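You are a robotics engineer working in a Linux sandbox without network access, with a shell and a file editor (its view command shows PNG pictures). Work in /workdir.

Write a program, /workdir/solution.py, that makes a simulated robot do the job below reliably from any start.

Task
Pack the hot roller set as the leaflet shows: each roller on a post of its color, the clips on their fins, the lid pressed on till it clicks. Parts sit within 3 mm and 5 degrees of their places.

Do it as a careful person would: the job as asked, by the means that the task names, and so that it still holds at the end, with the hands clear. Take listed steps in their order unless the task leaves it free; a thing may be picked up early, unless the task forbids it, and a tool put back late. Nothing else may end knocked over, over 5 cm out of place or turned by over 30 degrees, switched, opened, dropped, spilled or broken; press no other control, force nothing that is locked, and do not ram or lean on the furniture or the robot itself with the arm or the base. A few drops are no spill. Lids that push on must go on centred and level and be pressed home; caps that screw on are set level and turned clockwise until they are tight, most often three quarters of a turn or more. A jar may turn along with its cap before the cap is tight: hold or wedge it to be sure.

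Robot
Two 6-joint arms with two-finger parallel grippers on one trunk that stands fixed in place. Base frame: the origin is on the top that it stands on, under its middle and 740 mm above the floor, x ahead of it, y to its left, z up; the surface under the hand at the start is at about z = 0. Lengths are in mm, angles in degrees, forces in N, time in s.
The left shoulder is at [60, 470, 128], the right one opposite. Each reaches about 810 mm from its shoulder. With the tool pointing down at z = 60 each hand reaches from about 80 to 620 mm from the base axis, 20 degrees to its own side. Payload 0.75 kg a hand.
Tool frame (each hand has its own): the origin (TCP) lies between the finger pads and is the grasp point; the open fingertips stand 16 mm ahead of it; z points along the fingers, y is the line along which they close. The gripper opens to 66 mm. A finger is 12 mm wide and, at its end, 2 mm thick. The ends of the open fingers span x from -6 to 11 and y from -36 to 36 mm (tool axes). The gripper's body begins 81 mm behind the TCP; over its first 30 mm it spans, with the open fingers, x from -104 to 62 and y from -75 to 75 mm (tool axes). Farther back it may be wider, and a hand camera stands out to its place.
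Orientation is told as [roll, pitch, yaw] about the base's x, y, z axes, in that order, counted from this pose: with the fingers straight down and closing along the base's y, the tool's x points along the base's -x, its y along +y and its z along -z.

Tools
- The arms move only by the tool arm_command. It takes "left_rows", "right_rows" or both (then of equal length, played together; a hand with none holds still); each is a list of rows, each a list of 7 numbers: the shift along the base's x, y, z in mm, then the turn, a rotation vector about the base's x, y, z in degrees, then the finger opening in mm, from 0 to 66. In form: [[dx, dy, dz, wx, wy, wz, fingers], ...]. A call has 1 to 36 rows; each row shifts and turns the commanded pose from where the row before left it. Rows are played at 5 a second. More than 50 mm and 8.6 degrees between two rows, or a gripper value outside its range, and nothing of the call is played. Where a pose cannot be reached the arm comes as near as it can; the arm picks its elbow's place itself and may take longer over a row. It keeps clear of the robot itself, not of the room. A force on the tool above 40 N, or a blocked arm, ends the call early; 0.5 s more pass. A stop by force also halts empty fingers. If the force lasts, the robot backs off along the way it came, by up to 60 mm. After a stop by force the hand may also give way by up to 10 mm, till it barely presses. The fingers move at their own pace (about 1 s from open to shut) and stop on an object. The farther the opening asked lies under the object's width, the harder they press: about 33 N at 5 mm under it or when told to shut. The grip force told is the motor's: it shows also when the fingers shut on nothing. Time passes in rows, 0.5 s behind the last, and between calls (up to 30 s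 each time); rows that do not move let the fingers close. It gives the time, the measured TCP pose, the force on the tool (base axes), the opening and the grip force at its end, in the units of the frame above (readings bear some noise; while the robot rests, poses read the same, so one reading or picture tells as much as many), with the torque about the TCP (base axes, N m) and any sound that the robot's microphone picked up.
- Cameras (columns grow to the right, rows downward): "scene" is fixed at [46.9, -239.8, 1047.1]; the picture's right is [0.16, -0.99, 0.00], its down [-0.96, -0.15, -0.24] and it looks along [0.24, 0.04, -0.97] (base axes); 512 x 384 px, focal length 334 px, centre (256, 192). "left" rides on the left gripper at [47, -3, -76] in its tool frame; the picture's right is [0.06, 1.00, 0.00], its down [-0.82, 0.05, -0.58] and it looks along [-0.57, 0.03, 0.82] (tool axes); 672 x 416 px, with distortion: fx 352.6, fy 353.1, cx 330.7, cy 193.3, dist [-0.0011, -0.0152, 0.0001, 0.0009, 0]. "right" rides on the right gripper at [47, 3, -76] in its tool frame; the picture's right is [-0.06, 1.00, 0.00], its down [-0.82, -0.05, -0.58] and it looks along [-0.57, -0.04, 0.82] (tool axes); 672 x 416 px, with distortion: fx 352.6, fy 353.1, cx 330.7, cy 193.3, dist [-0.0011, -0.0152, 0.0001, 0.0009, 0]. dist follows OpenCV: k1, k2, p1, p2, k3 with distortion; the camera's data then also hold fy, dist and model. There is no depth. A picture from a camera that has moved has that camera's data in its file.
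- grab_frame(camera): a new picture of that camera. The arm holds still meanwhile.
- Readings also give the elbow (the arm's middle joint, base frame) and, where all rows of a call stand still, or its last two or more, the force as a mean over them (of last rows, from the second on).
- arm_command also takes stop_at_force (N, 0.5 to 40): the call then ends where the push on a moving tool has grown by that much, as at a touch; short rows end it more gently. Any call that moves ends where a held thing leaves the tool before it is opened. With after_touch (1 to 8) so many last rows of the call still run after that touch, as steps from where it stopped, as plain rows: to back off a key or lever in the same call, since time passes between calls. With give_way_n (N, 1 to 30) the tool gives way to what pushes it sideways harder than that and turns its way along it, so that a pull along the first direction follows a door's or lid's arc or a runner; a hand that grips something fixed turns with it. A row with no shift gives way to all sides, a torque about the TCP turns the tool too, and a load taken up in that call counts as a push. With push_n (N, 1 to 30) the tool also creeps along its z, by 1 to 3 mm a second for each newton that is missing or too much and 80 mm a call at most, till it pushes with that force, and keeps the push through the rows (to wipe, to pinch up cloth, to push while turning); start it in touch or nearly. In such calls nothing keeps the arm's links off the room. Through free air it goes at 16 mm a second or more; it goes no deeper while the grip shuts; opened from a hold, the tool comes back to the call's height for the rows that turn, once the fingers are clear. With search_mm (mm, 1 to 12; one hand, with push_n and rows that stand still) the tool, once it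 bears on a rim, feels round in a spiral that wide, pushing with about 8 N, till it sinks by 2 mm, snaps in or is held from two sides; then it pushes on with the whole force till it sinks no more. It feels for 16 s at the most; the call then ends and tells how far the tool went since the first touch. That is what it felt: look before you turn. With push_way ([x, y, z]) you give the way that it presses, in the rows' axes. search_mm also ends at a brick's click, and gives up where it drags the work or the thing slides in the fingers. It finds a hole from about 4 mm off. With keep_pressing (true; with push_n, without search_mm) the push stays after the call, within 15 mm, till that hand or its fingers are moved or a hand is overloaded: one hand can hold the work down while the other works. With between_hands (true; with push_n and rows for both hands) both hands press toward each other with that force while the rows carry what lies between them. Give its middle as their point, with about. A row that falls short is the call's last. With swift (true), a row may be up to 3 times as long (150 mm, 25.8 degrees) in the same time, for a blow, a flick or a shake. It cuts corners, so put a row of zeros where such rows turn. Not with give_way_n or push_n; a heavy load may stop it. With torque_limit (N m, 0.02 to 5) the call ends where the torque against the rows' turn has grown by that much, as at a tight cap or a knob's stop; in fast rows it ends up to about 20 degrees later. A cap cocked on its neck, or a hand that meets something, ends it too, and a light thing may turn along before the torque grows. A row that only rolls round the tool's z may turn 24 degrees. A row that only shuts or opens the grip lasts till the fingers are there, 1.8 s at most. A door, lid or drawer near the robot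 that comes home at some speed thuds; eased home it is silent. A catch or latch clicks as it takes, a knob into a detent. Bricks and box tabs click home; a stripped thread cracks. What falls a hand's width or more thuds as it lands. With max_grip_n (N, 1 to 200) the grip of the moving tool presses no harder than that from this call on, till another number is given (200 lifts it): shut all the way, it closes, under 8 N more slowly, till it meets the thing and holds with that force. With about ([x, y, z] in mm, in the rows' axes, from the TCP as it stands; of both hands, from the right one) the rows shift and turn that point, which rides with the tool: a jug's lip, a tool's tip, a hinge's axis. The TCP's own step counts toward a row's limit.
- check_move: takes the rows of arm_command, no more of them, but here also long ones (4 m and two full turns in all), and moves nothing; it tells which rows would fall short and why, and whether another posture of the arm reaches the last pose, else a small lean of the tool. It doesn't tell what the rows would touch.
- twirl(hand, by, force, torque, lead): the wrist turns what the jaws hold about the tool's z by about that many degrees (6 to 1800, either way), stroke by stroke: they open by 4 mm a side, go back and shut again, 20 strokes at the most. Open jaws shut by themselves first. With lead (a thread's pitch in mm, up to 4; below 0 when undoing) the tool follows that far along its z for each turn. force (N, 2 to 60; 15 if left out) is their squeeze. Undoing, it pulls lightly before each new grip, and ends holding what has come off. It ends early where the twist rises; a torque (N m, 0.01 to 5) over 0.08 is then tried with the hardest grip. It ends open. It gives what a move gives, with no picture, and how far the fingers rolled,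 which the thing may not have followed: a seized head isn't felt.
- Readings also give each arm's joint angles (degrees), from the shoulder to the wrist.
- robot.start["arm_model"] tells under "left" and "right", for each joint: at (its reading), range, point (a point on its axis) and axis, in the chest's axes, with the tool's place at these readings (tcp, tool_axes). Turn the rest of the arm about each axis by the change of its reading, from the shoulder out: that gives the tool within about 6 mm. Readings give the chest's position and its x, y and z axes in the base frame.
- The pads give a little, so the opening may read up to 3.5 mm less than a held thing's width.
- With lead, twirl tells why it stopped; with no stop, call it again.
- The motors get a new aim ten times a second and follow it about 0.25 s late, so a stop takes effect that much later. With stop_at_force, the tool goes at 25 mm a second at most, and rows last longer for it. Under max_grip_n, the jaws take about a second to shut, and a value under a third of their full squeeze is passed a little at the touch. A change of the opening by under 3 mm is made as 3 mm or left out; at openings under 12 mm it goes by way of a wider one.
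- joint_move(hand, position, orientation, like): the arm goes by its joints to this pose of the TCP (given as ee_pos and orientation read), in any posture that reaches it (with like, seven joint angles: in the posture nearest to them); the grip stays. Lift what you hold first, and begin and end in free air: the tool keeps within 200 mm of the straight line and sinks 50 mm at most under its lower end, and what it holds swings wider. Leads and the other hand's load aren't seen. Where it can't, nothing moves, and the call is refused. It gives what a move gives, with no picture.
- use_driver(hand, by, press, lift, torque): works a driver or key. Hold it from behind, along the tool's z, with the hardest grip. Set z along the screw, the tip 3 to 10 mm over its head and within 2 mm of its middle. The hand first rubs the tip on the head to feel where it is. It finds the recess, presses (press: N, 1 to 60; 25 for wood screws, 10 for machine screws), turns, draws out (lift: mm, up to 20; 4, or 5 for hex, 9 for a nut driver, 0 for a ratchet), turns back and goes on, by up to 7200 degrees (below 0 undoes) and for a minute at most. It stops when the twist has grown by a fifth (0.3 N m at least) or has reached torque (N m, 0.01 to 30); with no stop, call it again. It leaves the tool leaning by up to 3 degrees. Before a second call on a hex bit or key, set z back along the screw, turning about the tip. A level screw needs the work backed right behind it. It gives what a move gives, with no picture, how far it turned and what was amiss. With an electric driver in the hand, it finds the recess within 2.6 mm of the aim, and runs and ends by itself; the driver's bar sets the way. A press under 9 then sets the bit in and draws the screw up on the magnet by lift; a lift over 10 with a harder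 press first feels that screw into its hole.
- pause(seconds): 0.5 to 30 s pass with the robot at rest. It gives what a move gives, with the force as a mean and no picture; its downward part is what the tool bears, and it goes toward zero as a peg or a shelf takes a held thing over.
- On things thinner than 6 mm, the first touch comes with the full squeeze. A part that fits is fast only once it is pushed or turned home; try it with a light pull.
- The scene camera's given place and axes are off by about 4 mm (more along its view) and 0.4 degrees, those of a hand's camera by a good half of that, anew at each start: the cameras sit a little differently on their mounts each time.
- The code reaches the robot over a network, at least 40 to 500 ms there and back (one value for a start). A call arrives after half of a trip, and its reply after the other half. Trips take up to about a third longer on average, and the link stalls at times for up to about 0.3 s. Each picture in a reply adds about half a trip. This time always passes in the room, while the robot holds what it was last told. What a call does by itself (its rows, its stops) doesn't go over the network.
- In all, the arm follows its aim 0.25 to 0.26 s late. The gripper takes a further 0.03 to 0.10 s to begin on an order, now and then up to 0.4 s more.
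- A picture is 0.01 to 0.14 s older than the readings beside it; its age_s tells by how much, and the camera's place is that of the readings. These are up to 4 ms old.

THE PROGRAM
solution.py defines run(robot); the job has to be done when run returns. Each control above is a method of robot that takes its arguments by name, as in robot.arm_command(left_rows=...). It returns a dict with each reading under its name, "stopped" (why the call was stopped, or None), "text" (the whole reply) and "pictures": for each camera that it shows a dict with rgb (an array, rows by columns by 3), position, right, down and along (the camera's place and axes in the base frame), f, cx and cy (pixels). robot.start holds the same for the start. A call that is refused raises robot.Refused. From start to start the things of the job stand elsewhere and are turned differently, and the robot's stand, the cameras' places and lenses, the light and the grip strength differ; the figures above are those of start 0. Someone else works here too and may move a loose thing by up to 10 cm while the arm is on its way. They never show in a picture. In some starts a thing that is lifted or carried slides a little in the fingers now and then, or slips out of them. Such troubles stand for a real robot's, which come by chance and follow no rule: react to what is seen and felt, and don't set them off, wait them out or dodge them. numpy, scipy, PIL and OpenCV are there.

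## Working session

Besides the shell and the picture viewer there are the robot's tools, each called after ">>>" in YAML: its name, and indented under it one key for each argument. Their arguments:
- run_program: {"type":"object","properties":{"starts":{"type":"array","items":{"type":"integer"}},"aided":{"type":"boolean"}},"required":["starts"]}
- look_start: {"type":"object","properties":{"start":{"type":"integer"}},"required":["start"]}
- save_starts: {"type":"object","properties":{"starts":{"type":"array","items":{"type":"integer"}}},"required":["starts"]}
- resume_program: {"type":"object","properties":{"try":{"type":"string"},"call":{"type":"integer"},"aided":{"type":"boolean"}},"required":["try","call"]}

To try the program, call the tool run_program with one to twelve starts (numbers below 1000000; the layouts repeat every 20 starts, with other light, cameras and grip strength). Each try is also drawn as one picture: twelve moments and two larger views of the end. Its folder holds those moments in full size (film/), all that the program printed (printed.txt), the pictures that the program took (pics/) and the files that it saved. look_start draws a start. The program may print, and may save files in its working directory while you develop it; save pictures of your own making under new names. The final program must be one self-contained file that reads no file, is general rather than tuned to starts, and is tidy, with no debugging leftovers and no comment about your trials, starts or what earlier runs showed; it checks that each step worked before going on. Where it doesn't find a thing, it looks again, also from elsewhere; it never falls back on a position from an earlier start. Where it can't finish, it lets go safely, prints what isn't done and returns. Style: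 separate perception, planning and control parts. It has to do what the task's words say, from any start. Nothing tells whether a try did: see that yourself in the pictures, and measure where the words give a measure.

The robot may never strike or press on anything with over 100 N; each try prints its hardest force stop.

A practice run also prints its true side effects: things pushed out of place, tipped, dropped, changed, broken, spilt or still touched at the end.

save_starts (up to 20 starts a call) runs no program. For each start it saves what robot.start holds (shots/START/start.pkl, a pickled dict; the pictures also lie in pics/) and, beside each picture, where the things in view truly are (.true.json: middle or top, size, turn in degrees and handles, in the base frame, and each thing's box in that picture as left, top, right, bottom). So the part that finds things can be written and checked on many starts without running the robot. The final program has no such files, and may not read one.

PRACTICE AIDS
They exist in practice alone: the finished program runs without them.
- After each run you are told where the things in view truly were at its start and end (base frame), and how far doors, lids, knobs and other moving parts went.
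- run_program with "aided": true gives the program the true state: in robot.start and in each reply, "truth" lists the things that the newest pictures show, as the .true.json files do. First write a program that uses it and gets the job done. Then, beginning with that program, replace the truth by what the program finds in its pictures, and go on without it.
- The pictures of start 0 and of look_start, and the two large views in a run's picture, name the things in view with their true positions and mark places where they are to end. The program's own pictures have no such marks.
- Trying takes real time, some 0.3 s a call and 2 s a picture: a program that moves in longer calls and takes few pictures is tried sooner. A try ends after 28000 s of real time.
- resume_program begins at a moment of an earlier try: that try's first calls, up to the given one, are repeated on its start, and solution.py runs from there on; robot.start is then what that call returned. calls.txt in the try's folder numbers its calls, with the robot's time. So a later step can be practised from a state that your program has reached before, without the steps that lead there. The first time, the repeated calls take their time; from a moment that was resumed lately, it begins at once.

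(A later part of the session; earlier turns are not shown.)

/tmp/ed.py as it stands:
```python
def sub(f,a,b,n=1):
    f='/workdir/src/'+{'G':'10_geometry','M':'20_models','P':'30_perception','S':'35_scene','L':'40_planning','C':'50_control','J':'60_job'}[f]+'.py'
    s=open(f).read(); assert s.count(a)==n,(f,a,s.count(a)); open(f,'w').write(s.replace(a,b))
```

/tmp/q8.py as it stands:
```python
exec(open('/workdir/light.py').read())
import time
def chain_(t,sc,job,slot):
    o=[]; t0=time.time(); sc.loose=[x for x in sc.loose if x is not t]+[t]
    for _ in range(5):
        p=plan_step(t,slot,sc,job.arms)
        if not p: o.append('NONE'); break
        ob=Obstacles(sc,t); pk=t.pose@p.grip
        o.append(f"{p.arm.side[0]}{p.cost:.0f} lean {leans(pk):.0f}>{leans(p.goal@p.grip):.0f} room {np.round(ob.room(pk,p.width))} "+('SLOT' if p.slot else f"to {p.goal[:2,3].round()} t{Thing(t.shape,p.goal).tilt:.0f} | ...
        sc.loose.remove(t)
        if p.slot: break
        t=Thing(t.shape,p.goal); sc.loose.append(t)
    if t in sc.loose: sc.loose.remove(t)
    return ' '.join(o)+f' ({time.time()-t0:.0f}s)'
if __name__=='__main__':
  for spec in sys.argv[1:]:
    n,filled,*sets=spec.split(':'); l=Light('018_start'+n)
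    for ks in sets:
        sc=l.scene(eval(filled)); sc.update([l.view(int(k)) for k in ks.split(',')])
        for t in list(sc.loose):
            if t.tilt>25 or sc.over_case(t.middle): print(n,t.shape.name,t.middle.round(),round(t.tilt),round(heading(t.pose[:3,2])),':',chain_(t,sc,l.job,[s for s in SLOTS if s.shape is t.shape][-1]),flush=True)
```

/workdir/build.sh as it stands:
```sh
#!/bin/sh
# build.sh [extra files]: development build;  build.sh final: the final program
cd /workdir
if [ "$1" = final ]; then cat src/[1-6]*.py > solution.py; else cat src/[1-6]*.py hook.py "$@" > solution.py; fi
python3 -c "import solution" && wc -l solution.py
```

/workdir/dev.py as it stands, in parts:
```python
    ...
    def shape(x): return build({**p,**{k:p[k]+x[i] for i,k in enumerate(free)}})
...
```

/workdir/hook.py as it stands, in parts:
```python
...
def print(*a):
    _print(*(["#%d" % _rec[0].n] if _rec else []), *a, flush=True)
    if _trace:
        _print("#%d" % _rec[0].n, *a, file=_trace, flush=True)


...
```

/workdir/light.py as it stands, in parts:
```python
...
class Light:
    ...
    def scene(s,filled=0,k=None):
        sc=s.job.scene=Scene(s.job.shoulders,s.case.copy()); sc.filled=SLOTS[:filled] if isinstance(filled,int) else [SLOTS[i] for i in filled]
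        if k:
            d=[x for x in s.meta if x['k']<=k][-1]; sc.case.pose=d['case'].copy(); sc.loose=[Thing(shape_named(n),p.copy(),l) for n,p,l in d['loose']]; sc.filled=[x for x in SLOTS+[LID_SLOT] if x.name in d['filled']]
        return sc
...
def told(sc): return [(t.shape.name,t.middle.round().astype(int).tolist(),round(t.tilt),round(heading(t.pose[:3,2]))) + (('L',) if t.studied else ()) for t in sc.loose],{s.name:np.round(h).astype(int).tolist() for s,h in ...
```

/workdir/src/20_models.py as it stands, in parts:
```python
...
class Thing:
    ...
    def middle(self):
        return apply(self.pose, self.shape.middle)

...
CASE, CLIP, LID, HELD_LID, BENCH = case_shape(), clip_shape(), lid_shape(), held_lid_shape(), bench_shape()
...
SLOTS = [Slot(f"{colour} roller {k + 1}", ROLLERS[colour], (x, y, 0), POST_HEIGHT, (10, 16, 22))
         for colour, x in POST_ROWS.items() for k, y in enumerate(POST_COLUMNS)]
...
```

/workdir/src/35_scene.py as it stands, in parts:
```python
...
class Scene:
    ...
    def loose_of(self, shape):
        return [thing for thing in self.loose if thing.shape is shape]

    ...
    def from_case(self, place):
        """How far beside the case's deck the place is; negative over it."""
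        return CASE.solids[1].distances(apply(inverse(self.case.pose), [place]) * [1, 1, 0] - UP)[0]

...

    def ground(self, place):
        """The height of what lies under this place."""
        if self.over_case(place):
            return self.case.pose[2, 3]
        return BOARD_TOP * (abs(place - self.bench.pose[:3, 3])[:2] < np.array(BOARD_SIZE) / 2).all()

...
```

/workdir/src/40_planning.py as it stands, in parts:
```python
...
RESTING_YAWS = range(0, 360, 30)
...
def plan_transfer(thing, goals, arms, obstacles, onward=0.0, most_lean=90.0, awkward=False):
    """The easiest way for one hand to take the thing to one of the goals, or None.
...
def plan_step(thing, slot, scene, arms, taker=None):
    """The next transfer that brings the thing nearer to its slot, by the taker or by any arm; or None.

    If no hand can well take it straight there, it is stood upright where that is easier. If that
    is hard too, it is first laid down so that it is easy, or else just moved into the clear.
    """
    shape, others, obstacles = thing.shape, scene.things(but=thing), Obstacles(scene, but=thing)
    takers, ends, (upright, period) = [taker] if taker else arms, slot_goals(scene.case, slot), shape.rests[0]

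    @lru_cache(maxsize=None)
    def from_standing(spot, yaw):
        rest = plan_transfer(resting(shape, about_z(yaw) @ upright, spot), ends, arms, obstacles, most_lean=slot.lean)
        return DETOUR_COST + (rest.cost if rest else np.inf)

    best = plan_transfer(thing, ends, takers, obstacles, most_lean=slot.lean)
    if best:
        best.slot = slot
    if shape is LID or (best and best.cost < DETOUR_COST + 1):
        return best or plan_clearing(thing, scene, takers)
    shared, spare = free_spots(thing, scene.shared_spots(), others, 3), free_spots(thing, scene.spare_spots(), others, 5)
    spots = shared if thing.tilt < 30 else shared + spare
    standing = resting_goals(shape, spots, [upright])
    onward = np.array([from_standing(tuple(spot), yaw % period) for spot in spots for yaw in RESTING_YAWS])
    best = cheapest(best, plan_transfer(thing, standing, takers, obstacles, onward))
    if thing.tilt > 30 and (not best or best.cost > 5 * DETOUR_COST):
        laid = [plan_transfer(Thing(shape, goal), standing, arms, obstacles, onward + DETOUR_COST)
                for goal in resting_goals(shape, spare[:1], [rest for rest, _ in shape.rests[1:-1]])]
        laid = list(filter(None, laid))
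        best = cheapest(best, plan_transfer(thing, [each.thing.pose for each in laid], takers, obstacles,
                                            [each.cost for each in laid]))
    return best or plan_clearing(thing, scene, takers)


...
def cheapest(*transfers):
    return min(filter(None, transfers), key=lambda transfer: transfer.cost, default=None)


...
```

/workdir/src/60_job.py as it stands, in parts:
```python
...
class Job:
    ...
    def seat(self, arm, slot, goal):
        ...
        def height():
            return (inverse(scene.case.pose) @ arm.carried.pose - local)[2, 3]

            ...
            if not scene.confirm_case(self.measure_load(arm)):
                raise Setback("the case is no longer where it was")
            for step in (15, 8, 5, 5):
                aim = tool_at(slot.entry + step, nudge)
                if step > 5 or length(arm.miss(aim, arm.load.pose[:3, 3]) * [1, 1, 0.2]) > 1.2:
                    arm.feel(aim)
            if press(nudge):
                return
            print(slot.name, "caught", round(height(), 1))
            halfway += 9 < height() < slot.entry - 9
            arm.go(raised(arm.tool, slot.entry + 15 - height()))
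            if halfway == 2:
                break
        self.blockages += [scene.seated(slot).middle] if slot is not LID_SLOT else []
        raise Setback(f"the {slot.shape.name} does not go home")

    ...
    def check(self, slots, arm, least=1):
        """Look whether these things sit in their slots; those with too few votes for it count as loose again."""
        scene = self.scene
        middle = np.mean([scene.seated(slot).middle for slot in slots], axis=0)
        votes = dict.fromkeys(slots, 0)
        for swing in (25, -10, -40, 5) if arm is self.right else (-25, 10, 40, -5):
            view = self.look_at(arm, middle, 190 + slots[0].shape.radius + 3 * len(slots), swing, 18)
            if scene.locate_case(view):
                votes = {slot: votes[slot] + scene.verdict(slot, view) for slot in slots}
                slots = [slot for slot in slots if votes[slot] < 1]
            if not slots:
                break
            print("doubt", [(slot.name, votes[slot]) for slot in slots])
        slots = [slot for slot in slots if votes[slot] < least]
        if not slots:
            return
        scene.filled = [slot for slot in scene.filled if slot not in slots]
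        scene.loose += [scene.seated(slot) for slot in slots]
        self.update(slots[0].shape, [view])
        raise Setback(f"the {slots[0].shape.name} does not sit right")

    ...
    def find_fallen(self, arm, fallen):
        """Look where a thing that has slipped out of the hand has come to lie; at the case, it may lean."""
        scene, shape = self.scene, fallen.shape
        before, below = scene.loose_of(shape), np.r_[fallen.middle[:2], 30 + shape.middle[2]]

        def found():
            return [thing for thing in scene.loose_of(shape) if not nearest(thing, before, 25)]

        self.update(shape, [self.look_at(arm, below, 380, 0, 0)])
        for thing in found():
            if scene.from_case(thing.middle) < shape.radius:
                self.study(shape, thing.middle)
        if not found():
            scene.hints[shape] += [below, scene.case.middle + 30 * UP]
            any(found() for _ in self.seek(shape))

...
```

```bash
cd /workdir && sed -n 340,660p src/30_perception.py
```

```text
    shift = np.array(cv2.minMaxLoc(cv2.GaussianBlur(score, (0, 0), 1))[3]) - reach
    place = view.at_height([view.project(thing.middle) + shift], thing.middle[2])[0]
    return Thing(thing.shape, shifted(thing.pose, place - thing.middle))


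def rest_on_blob(views, votes, k, pixel, shape, rest, period, ground):
    """Of the poses in this rest, the one that best covers a blob of the k-th view."""
    view, things = views[k], []
    for yaw in range(0, period, 15):
        thing, floor = resting(shape, about_z(yaw) @ rest, np.zeros(3)), BOARD_TOP
        for _ in range(2):
            floor = ground(view.at_height([pixel], floor + thing.middle[2])[0])
        place = view.at_height([pixel], floor + thing.middle[2])[0]
        thing = Thing(shape, shifted(thing.pose, place - thing.middle))
        reach = int(0.7 * shape.radius * view.matrix[0, 0] / length(place - view.place))
        things.append(lay_on_blob(view, votes[k], lay_on_blob(view, votes[k], thing, reach), reach // 3))
    return max(things, key=lambda thing: support(views, votes, thing)[0])


def under_cap(view, pixel, shape, ground):
    """The upright roller whose cap shows at this pixel; from straight above, little else of it does."""
    floor = ground(view.at_height([pixel], BOARD_TOP + ROLLER_HEIGHT)[0])
    return Thing(shape, pose(place=view.at_height([pixel], floor + ROLLER_HEIGHT)[0] - ROLLER_HEIGHT * UP))


def settle(views, thing, others):
    """Fit a loose thing's pose to its outlines. Gives the share of them that the views show."""
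    tilt = 8 if thing.shape is CLIP else 5 if 45 < thing.tilt < 135 or thing.studied else 0.3
    fit = fit_outlines(views, [thing], others, (tilt, tilt, 10, 5, 5, 1.5))
    thing.pose = fit.motion @ thing.pose
    return fit.share * (fit.edges > 15)


def explain_resting(views, votes, k, pixel, shape, others, ground):
    """The part, in one of its rests, that a blob of the k-th view belongs to; or None."""
    best, most = None, 0.0
    for rest, period in shape.rests:
        thing = rest_on_blob(views, votes, k, pixel, shape, rest, period, ground)
        score, voters, whole = support(views, votes, thing)
        quality = score / max(voters, 1) - 0.1 * (thing.tilt / 90) ** 2
        if quality * voters > most and voters > 0.35 * whole:
            share = settle(views, thing, others)
            if share > max(0.75 - 0.5 * quality, 0.55) and share * quality * voters > most:
                best, most = thing, share * quality * voters
                if quality > 0.75 and share > 0.85:
                    break
    if best or shape is CLIP:
        return best
    thing = under_cap(views[k], pixel, shape, ground)
    return thing if settle(views, thing, others) > 0.75 else None


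def agreement(views, thing, others):
    """How well the thing's outlines, as it is posed, lie on the pictures' edges."""
    return fit_outlines(views, [thing], others, [1, 1, 1, 1.5, 1.5, 1.5], reaches=(5, 3, 2))


def sight_case(view, expected):
    """The case as this one view has it, however far off the camera's pose may be, and its fit."""
    starts = [start for start in (search_case(view)[0], expected) if start is not None]
    guesses = [Thing(CASE, align_colours(view, [Thing(CASE, start)], 70) @ start) for start in starts]
    return best_outlined([view], guesses, [], (4, 4, 4, 20, 20, 20))


def triangulate(views, maps, k, pixel):
    """The point behind this pixel of the k-th view at which the maps of all views are highest."""
    places = np.vstack([views[k].at_height([pixel], height) for height in range(10, 230, 3)])
    return places[np.argmax(sum(view.sample(own, view.project(places)[None])[0] for view, own in zip(views, maps)))]


def tilts(shape):
    """Turns that sample all the ways in which a part can be tilted."""
    step, rolls = (30, range(0, 180, 30)) if shape is CLIP else (20, [0])
    return [about_z(yaw) @ about_y(tilt) @ about_z(roll) for tilt in range(step // 2, 180, step) for roll in rolls
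            for yaw in np.linspace(0, 360, round(360 / step * np.sin(np.radians(tilt))), endpoint=False)]


def climb(thing, score):
    """The pose near the thing's with the highest score."""
    for size, axis in product((6, 6, 3, 3, 1.5), np.diag([2, 2, 2, 1, 1, 1])):
        thing = max((Thing(thing.shape, nudged(thing.pose, way * size * axis, thing.middle)) for way in (0, -1, 1)),
                    key=score)
    return thing


def best_outlined(views, guesses, others, spread, reaches=(10, 8, 6, 4, 3, 2, 2)):
    """Of the guesses, each fitted to the pictures' edges, the one that they bear out best, and its fit."""
    fits = [(guess, fit_outlines(views, [guess], others, spread, reaches=reaches)) for guess in guesses]
    guess, fit = max(fits, key=lambda each: each[1].edges * each[1].share)
    return replace(guess, pose=fit.motion @ guess.pose), fit


def explain_leaning(views, votes, k, pixel, shape, others):
    """The pose of a part that may lean on something, from views of several sides, and its fit."""
    place = triangulate(views, [cv2.GaussianBlur(np.maximum(own, 0), (0, 0), 12) for own in votes], k, pixel)
    votes = [own.copy() for own in votes]
    for view, own in zip(views, votes):
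        rows, columns = np.nonzero((own < 0) & paint(view, [Thing(shape, pose(2 * np.eye(3), place - 2 * shape.middle))]))
        if len(rows):
            covered = trace(view, np.column_stack([columns, rows]), others)[1] < length(place - view.place) - 8
            own[rows[covered], columns[covered]] = 0

    def score(thing):
        return support(views, votes, thing)[0]

    guesses = sorted((Thing(shape, pose(axes, place - axes @ shape.middle)) for axes in tilts(shape)), key=score)
    thing, fit = best_outlined(views, [climb(guess, score) for guess in guesses[-10:]], others, (10, 10, 10, 5, 5, 5))
    if shape is not CLIP:
        thing.pose[:3, :3] = about_z(heading(thing.pose[:3, 2])) @ about_y(thing.tilt)      # its y stays level
    return thing, fit


def darkness(view, known):
    """For each pixel: up to 1 where it is darker than what lies around it, -1 where not, 0 where it cannot tell."""
    light = np.log(view.rgb.mean(2) + 10)
    light[view.hidden] = np.percentile(light[~view.hidden], 25)
    around = cv2.morphologyEx(light, cv2.MORPH_CLOSE, cv2.getStructuringElement(cv2.MORPH_ELLIPSE, (45, 45)))
    votes = np.interp(around - light, (0.2, 0.5), (-1, 1)) - 2 * np.any(list(view.colours.values()), axis=0)
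    votes[view.hidden | (grown(paint(view, known, "dark"), 3) & (votes > 0))] = 0
    return np.maximum(votes, -1).astype(np.float32)


def search_handle(views, near, known):
    """The likeliest poses of the lid's handle near this place, however it is tilted, from views of several sides."""
    votes = [darkness(view, known) for view in views]
    steps, heights = np.arange(-240, 241, 4), BOARD_TOP + LID_HEIGHT + np.arange(-28, 90, 4)
    places = np.stack(np.meshgrid(near[0] + steps, near[1] + steps, heights), -1).reshape(len(steps), -1, 3)
    scores = sum(view.sample(cv2.GaussianBlur(own, (0, 0), 6), view.project(places)) for view, own in zip(views, votes))

    def score(thing):
        return support(views, votes, thing)[0]

    handles = []
    for _ in range(4):
        place = places.reshape(-1, 3)[scores.argmax()]
        scores[np.linalg.norm(places - place, axis=-1) < 35] = -np.inf
        turns = (about_z(yaw) @ about_x(pitch) for yaw in range(0, 180, 15) for pitch in range(-45, 46, 15))
        handle = max((Thing(HANDLE, pose(axes, place - axes @ HANDLE.middle)) for axes in turns), key=score)
        handles.append(climb(handle, score))
    return sorted(handles, key=score, reverse=True)


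def explain_lid(views, handle, others):
    """The pose of a lid that may lean on something, from where its handle is, and its fit."""
    level, spread = about_z(heading(handle.pose[:3, 1]) - 90), (6, 6, 6, 5, 5, 5)
    turns = [[level @ about_x(pitch) @ about_y(roll) for roll in range(-48, 49, 12)] for pitch in range(-40, 41, 10)]
    guesses = [[Thing(LID, pose(axes, handle.middle - axes @ HANDLE.middle), studied=True) for axes in row] for row in turns]
    return best_outlined(views, [best_outlined(views, row, others, spread, (14, 10, 5))[0] for row in guesses], others, spread)


def cap_evidence(views, roller, others):
    """Above 0 if the views show a roller's tinted disc and its plain hole where its pose has them, else below."""
    radius, votes = ROLLER_RADIUS[roller.shape.colour], 0.0
    for view, (z, way) in product(views, ((0, -1), (ROLLER_HEIGHT, 1))):
        sight = view.place - apply(roller.pose, [0, 0, z])
        facing = way * roller.pose[:3, 2] @ unit(sight)
        rings = view.project(apply(roller.pose, [prism(circle(k * radius), z) for k in (0.1, 0.25, 0.4, 0.8)]))
        if facing > 0.25 and view.shows(rings).all() and trace(view, rings[-1], others)[1].min() > length(sight) - 20:
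            colours = view.sample(view.rgb, rings)
            middle, rim = colours[:-1].mean((0, 1)), np.median(colours[-1], 0) + 1
            votes += way * (facing - 0.25) * np.interp(length(np.cross(middle, rim)) / (rim @ rim), (0.02, 0.08), (-1, 1))
    return votes


def largest_blob(views, votes, in_bounds):
    """The view that has the largest patch of votes about a part's size, the patch's middle and its pixels; or None."""
    blobs = []
    for k, view in enumerate(views):
        patches = cv2.morphologyEx((votes[k] > 0.8).astype(np.uint8), cv2.MORPH_OPEN, np.ones((3, 3)))
        count, labels, stats, centres = cv2.connectedComponentsWithStats(patches)
        for label in range(1, count):
            place = view.at_height([centres[label]], 35)[0]
            distance = length(place - view.place)
            area = stats[label, 4] * (distance / view.matrix[0, 0]) ** 2
            if 70 < area < 9000 and stats[label, 4] > 25 and distance < 620 and in_bounds(place):
                blobs.append((stats[label, 4], k, centres[label], labels == label))
    return max(blobs, key=lambda blob: blob[0])[1:] if blobs else None


def find_parts(views, shape, known, ground, in_bounds):
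    """The parts of this shape that the views show besides the known things, and the places where
    their colour shows but no such part. Three views also show parts that lean on something."""
    found, unexplained, spent = [], [], [np.zeros_like(view.hidden) for view in views]
    for _ in range(8):
        others = known + found
        votes = [evidence(view, shape.colour, others) for view in views]
        blob = largest_blob(views, [own * ~used for own, used in zip(votes, spent)], in_bounds)
        if not blob:
            break
        k, pixel, patch = blob
        thing = explain_resting(views, votes, k, pixel, shape, others, ground)
        plain = agreement(views, thing, others) if thing and len(views) > 2 else Fit(np.eye(4), 0, 0, None)
        if len(views) > 2 and plain.share < 0.85 and len(unexplained) < 2:
            leaning, fit = explain_leaning(views, votes, k, pixel, shape, others)
            if fit.share > 0.6 and fit.edges > max(60, 1.12 * plain.edges):
                thing = leaning
        if thing:
            thing.studied = len(views) > 2
            found.append(thing)
        else:
            spent[k] |= patch
            unexplained.append(first_met(views[k], pixel, others))
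    return found, unexplained


def slid(held, fingers, angle, ahead=0.0, along=0.0):
    """The held thing turned and shifted between the pads."""
    axes, pivot = fingers.pose[:3, :3], apply(fingers.pose, PAD)
    return Thing(held.shape, nudged(held.pose, np.r_[axes @ [0, angle, 0], axes @ [ahead, 0, along]], pivot))


def slide_to_colour(view, held, fingers, known):
    """The turn and shift between the pads with which the held thing best covers its colour."""
    votes = evidence(view, held.shape.colour, known)

    @lru_cache(maxsize=None)
    def score(slide):
        return votes[paint(view, [slid(held, fingers, *slide)], held.shape.colour)].sum() - 2 * length(slide) ** 2

    best = (0, 0, 0)
    for step in (6, 6, 6, 6, 3, 3, 3, 1.5, 1.5, 1.5):
        best = max(product(*((x, x - step, x + step) for x in best)), key=score)
    return best


def fit_held(view, held, fingers, known):
    """The pose of the held thing as the hand's camera shows it, and the share of its outline that was found."""
    view, axes = view.unmasked(), fingers.pose[:3, :3]

    def fitted(start, others, spread=(0.5, 3, 1, 3, 1, 3)):
        fit = fit_outlines([view], [start], others + [fingers], spread, axes, (10, 8, 6, 4, 3, 2))
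        return Thing(start.shape, fit.motion @ start.pose), fit

    if held.shape is LID:
        slides = product(range(-20, 21, 4), (-6, 0, 6), (-3, 0, 3, 6))
        tries = (fitted(slid(Thing(HELD_LID, held.pose), fingers, *slide), []) for slide in slides)
        thing, fit = fitted(max(tries, key=lambda each: each[1].edges)[0], [])
    else:
        stayed = fitted(held, known, (0.3, 0.2, 0.5, 1, 1, 1))
        moved = fitted(slid(held, fingers, *slide_to_colour(view, held, fingers, known)), known)
        rise = np.clip((moved[0].middle - stayed[0].middle)[2], 0, 5)       # things seldom slide upward
        thing, fit = moved if moved[1].edges > (1.12 + 0.1 * rise) * stayed[1].edges else stayed
    return thing.pose, fit.share


class Calibration:
    """Turns an arm's readings into its true pose: joint offsets, sag, and how the camera sits."""

    SPREAD = np.array([2.0] * 6 + [0.5] * 2 + [0.25] * 3 + [1.7] * 3)

    def __init__(self, kinematics):
        self.kinematics, self.values = kinematics, np.zeros(len(self.SPREAD))

    def offsets(self, joints, values):
        upper, fore = np.sin(np.radians([joints[1], joints[1] + joints[2]]))
        return values[:6] + [0, values[6] * (upper + 0.45 * fore), values[7] * fore, 0, 0, 0]

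    def true_pose(self, read):
        joints = self.kinematics.joints(read)
        return self.kinematics.forward(joints + self.offsets(joints, self.values))

    def read_pose(self, true):
        joints = self.kinematics.joints(true)
        return self.kinematics.forward(joints - self.offsets(joints - self.values[:6], self.values))

    def camera(self, joints, mount, values=None):
        values = self.values if values is None else values
        tool = self.kinematics.forward(joints + self.offsets(joints, values))
        return tool @ mount @ pose(turn(values[8:11]), values[11:])


@dataclass
class Sighting:
    """The case as one hand's camera saw it."""
    calibration: Calibration
    joints: np.ndarray
    mount: np.ndarray
    case: np.ndarray            # in the camera's frame
    weight: np.ndarray          # turns an error of that pose into standard deviations


def sighting(calibration, joints, mount, view, case, fit):
    both = np.kron(np.eye(2), view.camera[:3, :3])
    covariance = np.linalg.inv(both.T @ fit.information @ both + 1e-4 * np.eye(6))
    covariance += np.diag([0.1, 0.1, 0.07, 0.25, 0.25, 0.4]) ** 2
    return Sighting(calibration, joints, mount, inverse(view.camera) @ case,
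                    np.linalg.cholesky(np.linalg.inv(covariance)).T)


def calibrate(sightings, case):
    """Set the arms' calibrations so that all sightings agree. Gives the case's pose and each misfit."""
    arms = list({id(seen.calibration): seen.calibration for seen in sightings}.values())
    count = len(Calibration.SPREAD)

    def placed(x):
        return pose(about_z(x[0]), x[1:4])

    def errors(x):
        rows = []
        for seen in sightings:
            values = x[4 + count * arms.index(seen.calibration):][:count]
            local = inverse(seen.calibration.camera(seen.joints, seen.mount, values)) @ placed(x)
            shift = apply(local, CASE.middle) - apply(seen.case, CASE.middle)
            rows.append(seen.weight @ np.r_[turn_of(local[:3, :3] @ seen.case[:3, :3].T), shift])
        return np.array(rows)

    def residuals(x):
        misfit = errors(x)
        misfit = misfit / (1 + (misfit ** 2).mean(1, keepdims=True) / 9) ** 0.25
        return np.r_[misfit.ravel(), x[4:] / np.tile(Calibration.SPREAD, len(arms)),
                     (x[3] - BOARD_TOP - DECK_HEIGHT) / 0.5]

    guess = np.concatenate([[heading(case[:3, 0])], case[:3, 3]] + [arm.values for arm in arms])
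    x = least_squares(residuals, guess, max_nfev=30).x
    for k, arm in enumerate(arms):
        arm.values = x[4 + count * k:][:count]
    return placed(x), np.sqrt((errors(x) ** 2).mean(1))
```

```bash
cd /workdir && awk -F'[- ]' '{k=$1; sub("#","",k); if (k+0>=355 && k+0<=600) print}' runs/020_start187/trace.txt | cut -c1-260 | head -90
```

```text
#361 DROP clip [ 370. -102.  169.]
360-362 insert(right clip 2 [406,-102,52]) !the clip slipped out of the hand
#362 clip 2: the clip slipped out of the hand
366-366 update(clip [v])  | lid[367,231,60]t0 clip[400,-78,71]t6 clip[324,-176,21]t89 h{}
372-372 update(clip [v,v,v])  | lid[367,231,60]t0 clip[395,-84,80]t90L clip[324,-176,21]t89 h{'clip': ['[346,-181,25]']}
364-372 find_fallen(right clip[370,-102,169]t0) 
372-372 choose(clip 2) <r60 clip[395,-84,80]t90L lean 46>30 w38 to clip[367,-282,21]t90>
374-374 update(clip [v])  | lid[367,231,60]t0 clip[395,-84,80]t90L clip[324,-176,21]t89 h{'clip': ['[346,-181,25]']}
372-374 inspect(<r60 clip[395,-84,80]t89L lean 47>30 w38 to clip[367,-282,21]t90> clip 2) !the clip cannot be taken as it lies
#374 clip 2: the clip cannot be taken as it lies
374-374 choose(clip 2) <r30 clip[324,-176,21]t89 lean 3>1 w38 to clip[367,-242,21]t90>
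376-376 update(clip [v])  | lid[367,231,60]t0 clip[395,-84,80]t89L clip[323,-176,22]t91 h{}
378-378 update(clip [v,v])  | lid[367,231,60]t0 clip[395,-84,80]t89L clip[323,-176,22]t92 h{}
374-378 inspect(<r30 clip[324,-176,21]t89 lean 3>1 w38 to clip[367,-242,21]t90> clip 2) <r30 clip[323,-176,22]t92 lean 3>2 w38 to clip[367,-242,21]t90>
378-385 pick(<r30 clip[321,-177,22]t92 lean 3>2 w38 to clip[367,-242,21]t90>) 
385-394 set_down(right [384,-233,21]) 
394-394 choose(clip 2) <r29 clip[367,-242,21]t90 lean 0>0 w38 to clip[367,-282,21]t90>
396-396 update(clip [v])  | lid[367,231,60]t0 clip[395,-84,80]t89L clip[366,-241,22]t89 h{}
398-398 update(clip [v,v])  | lid[367,231,60]t0 clip[395,-84,80]t89L clip[366,-241,21]t89 h{}
394-398 inspect(<r29 clip[367,-242,21]t90 lean 0>0 w38 to clip[367,-282,21]t90> clip 2) <r29 clip[366,-241,22]t89 lean 0>1 w38 to clip[367,-282,21]t90>
398-404 pick(<r29 clip[366,-242,22]t89 lean 0>1 w38 to clip[367,-282,21]t90>) 
404-413 set_down(right [384,-273,21]) 
413-413 choose(clip 2) <r29 clip[367,-282,21]t90 lean 0>0 w38 to clip[367,-322,21]t90>
415-415 update(clip [v])  | lid[367,231,60]t0 clip[367,-282,21]t88 clip[395,-84,80]t89L h{}
417-417 update(clip [v,v])  | lid[367,231,60]t0 clip[367,-282,22]t88 clip[395,-84,80]t89L h{}
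413-417 inspect(<r29 clip[367,-282,21]t90 lean 0>0 w38 to clip[367,-322,21]t90> clip 2) <r29 clip[367,-282,22]t88 lean 1>2 w38 to clip[427,-282,21]t90>
417-423 pick(<r29 clip[367,-282,21]t88 lean 0>2 w38 to clip[427,-282,21]t90>) 
423-432 set_down(right [444,-273,21]) 
432-432 choose(clip 2) <r29 clip[427,-282,21]t90 lean 0>0 w38 to clip[367,-282,21]t90>
434-434 update(clip [v])  | lid[367,231,60]t0 clip[425,-283,22]t88 clip[395,-84,80]t89L h{}
436-436 update(clip [v,v])  | lid[367,231,60]t0 clip[425,-283,21]t87 clip[395,-84,80]t89L h{}
432-436 inspect(<r29 clip[427,-282,21]t90 lean 0>0 w38 to clip[367,-282,21]t90> clip 2) <r29 clip[425,-283,21]t87 lean 0>3 w38 to clip[367,-282,21]t90>
436-442 pick(<r29 clip[425,-283,21]t87 lean 0>3 w38 to clip[367,-282,21]t90>) 
442-451 set_down(right [384,-273,21]) 
451-451 choose(clip 2) <r29 clip[367,-282,21]t90 lean 0>0 w38 to clip[367,-322,21]t90>
453-453 update(clip [v])  | lid[367,231,60]t0 clip[368,-281,22]t89 clip[395,-84,80]t89L h{}
455-455 update(clip [v,v])  | lid[367,231,60]t0 clip[368,-281,22]t87 clip[395,-84,80]t89L h{}
451-455 inspect(<r29 clip[367,-282,21]t90 lean 0>0 w38 to clip[367,-322,21]t90> clip 2) <r29 clip[368,-281,22]t87 lean 0>3 w38 to clip[427,-282,21]t90>
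455-461 pick(<r29 clip[368,-281,21]t87 lean 0>3 w38 to clip[427,-282,21]t90>) 
461-465 set_down(right [444,-273,21]) !the clip slipped out of the hand
#465 clip 2: the clip slipped out of the hand
469-469 update(clip [v])  | lid[367,231,60]t0 clip[476,-253,29]t14 clip[395,-84,80]t89L h{}
467-469 find_fallen(right clip[427,-282,50]t90) 
469-469 choose(clip 2) <r29 clip[476,-253,29]t14 lean 15>29 w38 to clip[427,-242,28]t0>
471-471 update(clip [v])  | lid[367,231,60]t0 clip[477,-253,28]t22 clip[395,-84,80]t89L h{}
473-473 update(clip [v,v])  | lid[367,231,60]t0 clip[481,-251,20]t89 clip[395,-84,80]t89L h{}
469-473 inspect(<r29 clip[476,-253,29]t14 lean 15>29 w38 to clip[427,-242,28]t0> clip 2) <r31 clip[481,-251,20]t89 lean 15>14 w38 to clip[427,-322,21]t90>
473-479 pick(<r31 clip[480,-252,20]t89 lean 15>14 w38 to clip[427,-322,21]t90>) 
479-488 set_down(right [409,-322,21]) 
488-488 choose(clip 2) <r29 clip[427,-322,21]t90 lean 0>0 w38 to clip[367,-322,21]t90>
490-490 update(clip [v])  | lid[367,231,60]t0 clip[428,-321,21]t92 clip[395,-84,80]t89L h{}
492-492 update(clip [v,v])  | lid[367,231,60]t0 clip[428,-321,21]t92 clip[395,-84,80]t89L h{}
488-492 inspect(<r29 clip[427,-322,21]t90 lean 0>0 w38 to clip[367,-322,21]t90> clip 2) <r29 clip[428,-321,21]t92 lean 2>2 w38 to clip[367,-282,21]t90>
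492-498 pick(<r29 clip[427,-322,21]t92 lean 2>2 w38 to clip[367,-282,21]t90>) 
498-507 set_down(right [351,-291,21]) 
507-507 choose(clip 2) <r29 clip[367,-282,21]t90 lean 0>0 w38 to clip[367,-322,21]t90>
509-509 update(clip [v])  | lid[367,231,60]t0 clip[364,-284,28]t21 clip[395,-84,80]t89L h{}
511-511 update(clip [v,v])  | lid[367,231,60]t0 clip[368,-282,22]t97 clip[395,-84,80]t89L h{}
507-511 inspect(<r29 clip[367,-282,21]t90 lean 0>0 w38 to clip[367,-322,21]t90> clip 2) <r29 clip[368,-283,22]t98 lean 1>8 w38 to clip[367,-242,21]t90>
511-517 pick(<r29 clip[367,-283,21]t97 lean 1>8 w38 to clip[367,-242,21]t90>) 
517-526 set_down(right [351,-251,21]) 
526-526 choose(clip 2) <r29 clip[367,-242,21]t90 lean 0>0 w38 to clip[367,-282,21]t90>
528-528 update(clip [v])  | lid[367,231,60]t0 clip[395,-84,80]t89L clip[362,-245,29]t22 h{}
530-530 update(clip [v,v])  | lid[367,231,60]t0 clip[395,-84,80]t89L clip[366,-243,22]t94 h{}
526-530 inspect(<r29 clip[367,-242,21]t90 lean 0>0 w38 to clip[367,-282,21]t90> clip 2) <r29 clip[366,-243,22]t94 lean 1>4 w38 to clip[307,-282,21]t90>
530-536 pick(<r29 clip[366,-243,21]t94 lean 1>4 w38 to clip[307,-282,21]t90>) 
536-545 set_down(right [291,-291,21]) 
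545-545 choose(clip 2) <r29 clip[307,-282,21]t90 lean 0>0 w38 to clip[307,-322,21]t90>
547-547 update(clip [v])  | lid[367,231,60]t0 clip[395,-84,80]t89L clip[304,-284,29]t22 h{}
549-549 update(clip [v,v])  | lid[367,231,60]t0 clip[395,-84,80]t89L clip[308,-282,22]t93 h{}
545-549 inspect(<r29 clip[307,-282,21]t90 lean 0>0 w38 to clip[307,-322,21]t90> clip 2) <r29 clip[308,-282,22]t93 lean 0>3 w38 to clip[307,-322,21]t90>
549-555 pick(<r29 clip[308,-282,21]t93 lean 0>3 w38 to clip[307,-322,21]t90>) 
555-564 set_down(right [291,-331,21]) 
564-564 choose(clip 3) <r17 clip[307,-322,21]t90 lean 40>50 w38 to clip[367,-322,28]t0>
566-566 update(clip [v])  | lid[367,231,60]t0 clip[304,-324,28]t21 clip[395,-84,80]t89L h{}
568-568 update(clip [v,v])  | lid[367,231,60]t0 clip[307,-321,21]t89 clip[395,-84,80]t89L h{}
564-568 inspect(<r17 clip[307,-322,21]t90 lean 40>50 w38 to clip[367,-322,28]t0> clip 3) <r17 clip[307,-321,21]t89 lean 40>49 w38 to clip[367,-322,28]t0>
568-575 pick(<r17 clip[308,-321,21]t89 lean 40>49 w38 to clip[367,-322,28]t0>) 
575-584 set_down(right [367,-322,9]) 
584-584 choose(clip 3) <r2 clip[367,-322,28]t0 lean 0>0 w22 SLOT>
586-586 update(clip [v])  | lid[367,231,60]t0 clip[369,-324,28]t1 clip[395,-84,80]t89L h{}
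588-588 update(clip [v,v])  | lid[367,231,60]t0 clip[368,-325,29]t1 clip[395,-84,80]t89L h{}
584-588 inspect(<r2 clip[367,-322,28]t0 lean 0>0 w22 SLOT> clip 3) <r2 clip[368,-325,30]t1 lean 1>0 w22 SLOT>
588-594 pick(<r2 clip[368,-325,29]t1 lean 1>0 w22 SLOT>) 
597-603 seat(right clip 3 [308,-103,52]) 
594-607 insert(right clip 3 [309,-103,52]) 
```

```bash
cd /workdir && cat > /tmp/e1.py <<'EOF'
exec(open('/tmp/ed.py').read())
sub('L','''    If no hand can well take it straight there, it is stood upright where that is easier. If that
    is hard too, it is first laid down so that it is easy, or else just moved into the clear.
''','''    If no hand can well take it straight there, it is stood upright where that is easier. If that
    is hard too, it is first laid down so that it is easy, or else just moved into the clear.
    While the slot is blocked, only a thing that lies at the case is worth moving.
''')
sub('L','''for spot in spots for yaw in RESTING_YAWS])
    best = cheapest(best, plan_transfer(thing, standing, takers, obstacles, onward))
''','''for spot in spots for yaw in RESTING_YAWS])
    if spots and np.isinf(onward).all() and not scene.at_case(thing):
        return best
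    best = cheapest(best, plan_transfer(thing, standing, takers, obstacles, onward))
''')
sub('S','''    def ground(self, place):''','''    def at_case(self, thing):
        """Whether the thing is near enough to the case to lean on it."""
        return self.from_case(thing.middle) < thing.shape.radius

    def ground(self, place):''')
sub('J','''            if scene.from_case(thing.middle) < shape.radius:
''','''            if scene.at_case(thing):
''')
sub('J','''            print(slot.name, "caught", round(height(), 1))
''','')
sub('J','''            print("doubt", [(slot.name, votes[slot]) for slot in slots])
''','')
EOF
python3 /tmp/e1.py && ./build.sh && cat > /tmp/t1.py <<'EOF'
exec(open('/tmp/q8.py').read().split("if __name__")[0])
l=Light('020_start187')
for k in (373,376,396,470):
    sc=l.scene(k=k); print(k,told(sc))
    for t in sc.loose_of(CLIP):
        for slot in SLOTS[10:]:
            t0=time.time(); p=plan_step(t,slot,sc,l.job.arms)
            print('  ',t.middle.round(),slot.name,p and (round(p.cost),p.slot and p.slot.name,p.goal[:3,3].round()),round(time.time()-t0))
EOF
python3 /tmp/t1.py
```

```text
2236 solution.py
373 ([('lid', [367, 231, 60], 0, -11), ('clip', [400, -78, 71], 6, -113), ('clip', [324, -176, 21], 89, 126)], {})
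   [400. -78.  71.] clip 2 (12, 'clip 2', array([ 406., -102.,   52.])) 1
   [400. -78.  71.] clip 3 (12, 'clip 3', array([ 309., -103.,   52.])) 2
   [ 324. -176.   21.] clip 2 (32, None, array([ 291., -233.,   21.])) 11
   [ 324. -176.   21.] clip 3 (25, None, array([ 291., -233.,   21.])) 8
376 ([('lid', [367, 231, 60], 0, -11), ('clip', [395, -84, 80], 89, 165, 'L'), ('clip', [324, -176, 21], 89, 126)], {})
   [395. -84.  80.] clip 2 None 11
   [395. -84.  80.] clip 3 None 11
   [ 324. -176.   21.] clip 2 None 13
   [ 324. -176.   21.] clip 3 (25, None, array([ 291., -233.,   21.])) 9
396 ([('lid', [367, 231, 60], 0, -11), ('clip', [395, -84, 80], 89, 165, 'L'), ('clip', [367, -242, 21], 90, -150)], {})
   [395. -84.  80.] clip 2 None 7
   [395. -84.  80.] clip 3 None 7
   [ 367. -242.   21.] clip 2 None 13
   [ 367. -242.   21.] clip 3 (24, None, array([ 358., -226.,   21.])) 8
470 ([('lid', [367, 231, 60], 0, -11), ('clip', [395, -84, 80], 89, 165, 'L')], {})
   [395. -84.  80.] clip 2 None 9
   [395. -84.  80.] clip 3 None 10
```

```bash
cd /workdir && awk -F'[- ]' '{k=$1; sub("#","",k); if (k+0>=600) print}' runs/020_start187/trace.txt | cut -c1-220 | head -50; for r in runs/020_*; do echo $r $(grep -c . $r/trace.txt) $(tail -1 $r/printed.txt); done
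```

```text
605-607 check([clip 3] right) 
613-613 update(clip [v,v,v])  | lid[367,231,60]t0 clip[394,-84,79]t90L h{}
607-613 choose(clip 2) <r45 clip[394,-84,79]t90L lean 39>15 w38 to clip[367,-242,21]t90>
615-615 update(clip [v])  | lid[367,231,60]t0 clip[394,-84,79]t90L h{}
617-617 update(clip [v,v])  | lid[367,231,60]t0 clip[394,-84,80]t89L h{'teal': ['[391,-81,134]']}
613-617 inspect(<r45 clip[393,-87,79]t89L lean 41>15 w38 to clip[367,-242,21]t90> clip 2) <r38 clip[393,-87,79]t89L lean 40>13 w38 to clip[367,-242,21]t90>
617-623 pick(<r38 clip[393,-87,79]t88L lean 41>13 w38 to clip[367,-242,21]t90>) 
623-632 set_down(right [384,-233,21]) 
632-632 choose(clip 2) <r25 clip[367,-242,21]t90 lean 5>5 w38 to clip[367,-242,21]t90>
634-634 update(clip [v])  | lid[367,231,60]t0 clip[366,-243,22]t89 h{'teal': ['[391,-81,134]']}
636-636 update(clip [v,v])  | lid[367,231,60]t0 clip[367,-243,21]t88 h{'teal': ['[391,-81,134]']}
632-636 inspect(<r25 clip[367,-242,21]t90 lean 5>5 w38 to clip[367,-242,21]t90> clip 2) <r25 clip[367,-243,21]t89 lean 5>4 w38 to clip[367,-242,21]t90>
636-642 pick(<r25 clip[367,-243,22]t88 lean 5>4 w38 to clip[367,-242,21]t90>) 
642-651 set_down(right [358,-226,21]) 
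651-651 choose(clip 2) <r17 clip[367,-242,21]t90 lean 55>35 w38 to clip[307,-282,28]t0>
653-653 update(clip [v])  | lid[367,231,60]t0 clip[367,-242,21]t90 h{'teal': ['[391,-81,134]']}
655-655 update(clip [v,v])  | lid[367,231,60]t0 clip[367,-242,20]t92 h{}
651-655 inspect(<r17 clip[367,-242,21]t90 lean 55>35 w38 to clip[307,-282,28]t0> clip 2) <r18 clip[367,-242,20]t92 lean 50>42 w38 to clip[307,-282,28]t0>
655-661 pick(<r18 clip[367,-242,20]t92 lean 50>42 w38 to clip[307,-282,28]t0>) 
661-670 set_down(right [307,-282,9]) 
670-670 choose(clip 2) <r3 clip[307,-282,28]t0 lean 10>10 w22 SLOT>
672-672 update(clip [v])  | lid[367,231,60]t0 clip[308,-280,28]t1 h{}
674-674 update(clip [v,v])  | lid[367,231,60]t0 clip[308,-280,28]t1 h{}
670-674 inspect(<r3 clip[307,-282,28]t0 lean 10>10 w22 SLOT> clip 2) <r3 clip[308,-280,28]t1 lean 10>11 w22 SLOT>
674-680 pick(<r3 clip[308,-280,28]t1 lean 10>11 w22 SLOT>) 
683-690 seat(right clip 2 [404,-103,52]) 
692-694 check([clip 2] right) 
680-694 insert(right clip 2 [405,-100,52]) 
694-696 check([12] right 0) 
696-696 choose(lid) <l6 lid[367,231,60]t0 lean 40>40 w15 SLOT>
699-699 update(lid [v])  | lid[367,231,59]t1 h{}
701-701 update(lid [v,v])  | lid[365,232,60]t1 h{}
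696-701 inspect(<l6 lid[367,231,60]t0 lean 40>40 w15 SLOT> lid) <l6 lid[365,232,60]t1 lean 40>40 w15 SLOT>
701-708 pick(<l6 lid[366,232,60]t1 lean 40>40 w15 SLOT>) 
711-721 seat(left lid [357,-34,44]) 
708-723 insert(left lid [357,-31,44]) 
#725 The set is packed and shut.
#725 t 1902.2 cpu 924
runs/020_start181 126 #392 t 781.3 cpu 92
runs/020_start182 194 #605 t 1414.4 cpu 305
runs/020_start183 191 #528 t 919.0 cpu 207
runs/020_start185 180 #526 t 969.2 cpu 179
runs/020_start186 160 #497 t 948.4 cpu 167
runs/020_start187 245 #725 t 1902.2 cpu 924
runs/020_start188 173 #534 t 1018.0 cpu 164
runs/020_start191 149 #462 t 938.5 cpu 182
runs/020_start193 172 #520 t 1047.7 cpu 273
runs/020_start194 202 #608 t 1161.6 cpu 289
runs/020_start196 170 #491 t 866.2 cpu 202
runs/020_start199 198 #573 t 1254.1 cpu 285
```

```bash
cd /workdir && ./build.sh final && cat > /tmp/unused.py <<'EOF'
import ast,re,collections
src=open('/workdir/solution.py').read(); t=ast.parse(src)
names=collections.Counter()
for n in ast.walk(t):
    if isinstance(n,ast.Name) and isinstance(n.ctx,ast.Load): names[n.id]+=1
    if isinstance(n,ast.Attribute) and isinstance(n.ctx,ast.Load): names[n.attr]+=1
for n in ast.walk(t):
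    if isinstance(n,(ast.FunctionDef,ast.ClassDef)) and not names[n.name] and not n.name.startswith('__'): print('unused def',n.name)
    if isinstance(n,ast.alias) and not names[n.asname or n.name]: print('unused import',n.name)
    if isinstance(n,ast.Attribute) and isinstance(n.ctx,ast.Store) and not names[n.attr]: print('unused attr',n.attr)
    if isinstance(n,ast.Name) and isinstance(n.ctx,ast.Store) and not names[n.id] and n.id!='_': print('unused name',n.id,n.lineno)
    if isinstance(n,ast.FunctionDef):
        loads={m.id for m in ast.walk(n) if isinstance(m,ast.Name) and isinstance(m.ctx,ast.Load)}
        for a in n.args.args:
            if a.arg not in loads and a.arg!='self': print('unused arg',n.name,a.arg)
        for m in ast.walk(n):
            if isinstance(m,ast.Name) and isinstance(m.ctx,ast.Store) and m.id not in loads and m.id!='_': print('unused local',n.name,m.id)
for k,l in enumerate(src.split('\n')):
    if len(l)>120: print('long',k+1,len(l),l.strip()[:60])
    if 'print(' in l: print('print',k+1,l.strip())
EOF
python3 /tmp/unused.py; grep -n '#' solution.py | grep -v '# ===' | cut -c1-170 | head -70
```

```text
2140 solution.py
unused def run
long 302 122 awkward += [Hold((x, 0, z), np.array([0, side, 0]), 22, abs(
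long 879 122 rows, columns = np.nonzero((own < 0) & paint(view, [Thing(sh
long 928 125 guesses = [[Thing(LID, pose(axes, handle.middle - axes @ HAN
long 929 127 return best_outlined(views, [best_outlined(views, row, other
long 942 122 votes += way * (facing - 0.25) * np.interp(length(np.cross(m
long 1225 121 moved = [Thing(thing.shape, guess @ inverse(self.case.pose) 
long 1354 122 costs = np.array([0.5 * effort(arm, picks, thing.lowest) + [
long 1429 121 shared, spare = free_spots(thing, scene.shared_spots(), othe
long 1450 122 return plan_transfer(thing, goals, arms, Obstacles(scene, bu
long 1517 122 tools = (arm.kinematics.drawn_in(shifted(hover, (point - aim
long 2068 125 goals = (plan_placing(arm, resting_goals(shape, spots, [rest
print 2095 print(f"{slot.name}: {setback}")
print 2113 print(f"On a last look, {setback}")
print 2129 print(reason)
print 2131 print("Not in place: " + ", ".join(slot.name for slot in missing) if missing else "The set is packed and shut.")
print 2139 print(f"Cannot go on: {reason}")
19:# Geometry
175:# Models: the parts of the set, and the robot
180:DECK_HEIGHT = 42.0                    # above the case's foot; the case's frame lies on the deck
181:LEDGE_DEPTH = 7.5                     # the lid's rim rests so far under the deck
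184:BLOCK_HEIGHT = 7.3                    # of the blocks at the ends of the fins
193:MAST = np.array([[44.0, 0.0, 0.0], [-179.0, 0.0, 600.0]])       # the ends of the robot's mast
211:    holds: list = ()                  # the ways to take it
212:    rests: list = ()                  # the ways it can lie, upright first, each with the turn that repeats it
213:    awkward_holds: list = ()          # further ways to take it, where there is little room
227:    studied: bool = False             # from several sides, so that one view should not overrule its pose
367:    entry: float                      # how far above its place that thing meets its post, fin or edge
368:    forces: tuple                     # the pushes that seat it
369:    lean: float = 36.0                # the most that a hand may lean while it does so
379:PAD = np.array([3.0, 0.0, 5.0])       # the middle of the finger pads, in the tool's frame
381:SIGHT = unit([-0.38, 0.0, 0.92])      # the camera's line of sight just clear of the fingertips
382:CLOSE_SIGHT = unit([-0.3, 0.0, 0.95])  # and the one nearest to the tool's axis that is still well in the picture
446:# Perception
453:NEUTRAL = (225, 205, 182)             # the tint that all colours fade to in sheen and shade
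455:WOOD_HUE, WOOD_REDNESS = -63, 0.28    # wood has nearly the colour of the clips, but stays under both of these
482:        balanced = np.minimum(picture["rgb"] * np.array(balance), 255 * min(balance))      # glare stays white
625:    motion: np.ndarray          # takes the things from where they were thought to be to where they are
626:    edges: int                  # how many outline points lie on an edge
627:    expected: int               # how many ought to
628:    information: np.ndarray     # of a small turn about the first thing's middle, and a shift
890:        thing.pose[:3, :3] = about_z(heading(thing.pose[:3, 2])) @ about_y(thing.tilt)      # its y stays level
1022:        rise = np.clip((moved[0].middle - stayed[0].middle)[2], 0, 5)       # things seldom slide upward
1059:    case: np.ndarray            # in the camera's frame
1060:    weight: np.ndarray          # turns an error of that pose into standard deviations
1114:        self.hints = {shape: [] for shape in [*PARTS, LID]}         # where a thing's colour showed, but no such thing
1115:        self.mishaps = []                                           # the tool poses at which a step went wrong
1265:# Planning
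1268:TRAVEL_HEIGHT = 138.0                 # of the lowest point of a hand and its load; clear of all that stands
1269:DETOUR_COST = 4.5                     # of setting a thing down on its way, in the units of an arm's strain
1313:    grip: np.ndarray                  # the tool's pose in the thing's frame
1316:    slot: Slot = None                 # None where the thing is only set down on its way
1546:# Control
1586:        self.lead, self.opening = np.zeros(6), FULL_OPENING         # lead: of each joint's command over the joint
1587:        self.load, self.load_width = None, 0.0                      # the thing held, posed in the tool's frame
1694:# The job
1716:        self.blockages = []           # the places in the case where something may lie in the way
1717:        self.troubles = []            # the places where a thing could not be taken
1719:    # ---- Looking ---------------------------------------------------------------------------------
1836:    # ---- Taking ----------------------------------------------------------------------------------
1943:    # ---- Putting ---------------------------------------------------------------------------------
```

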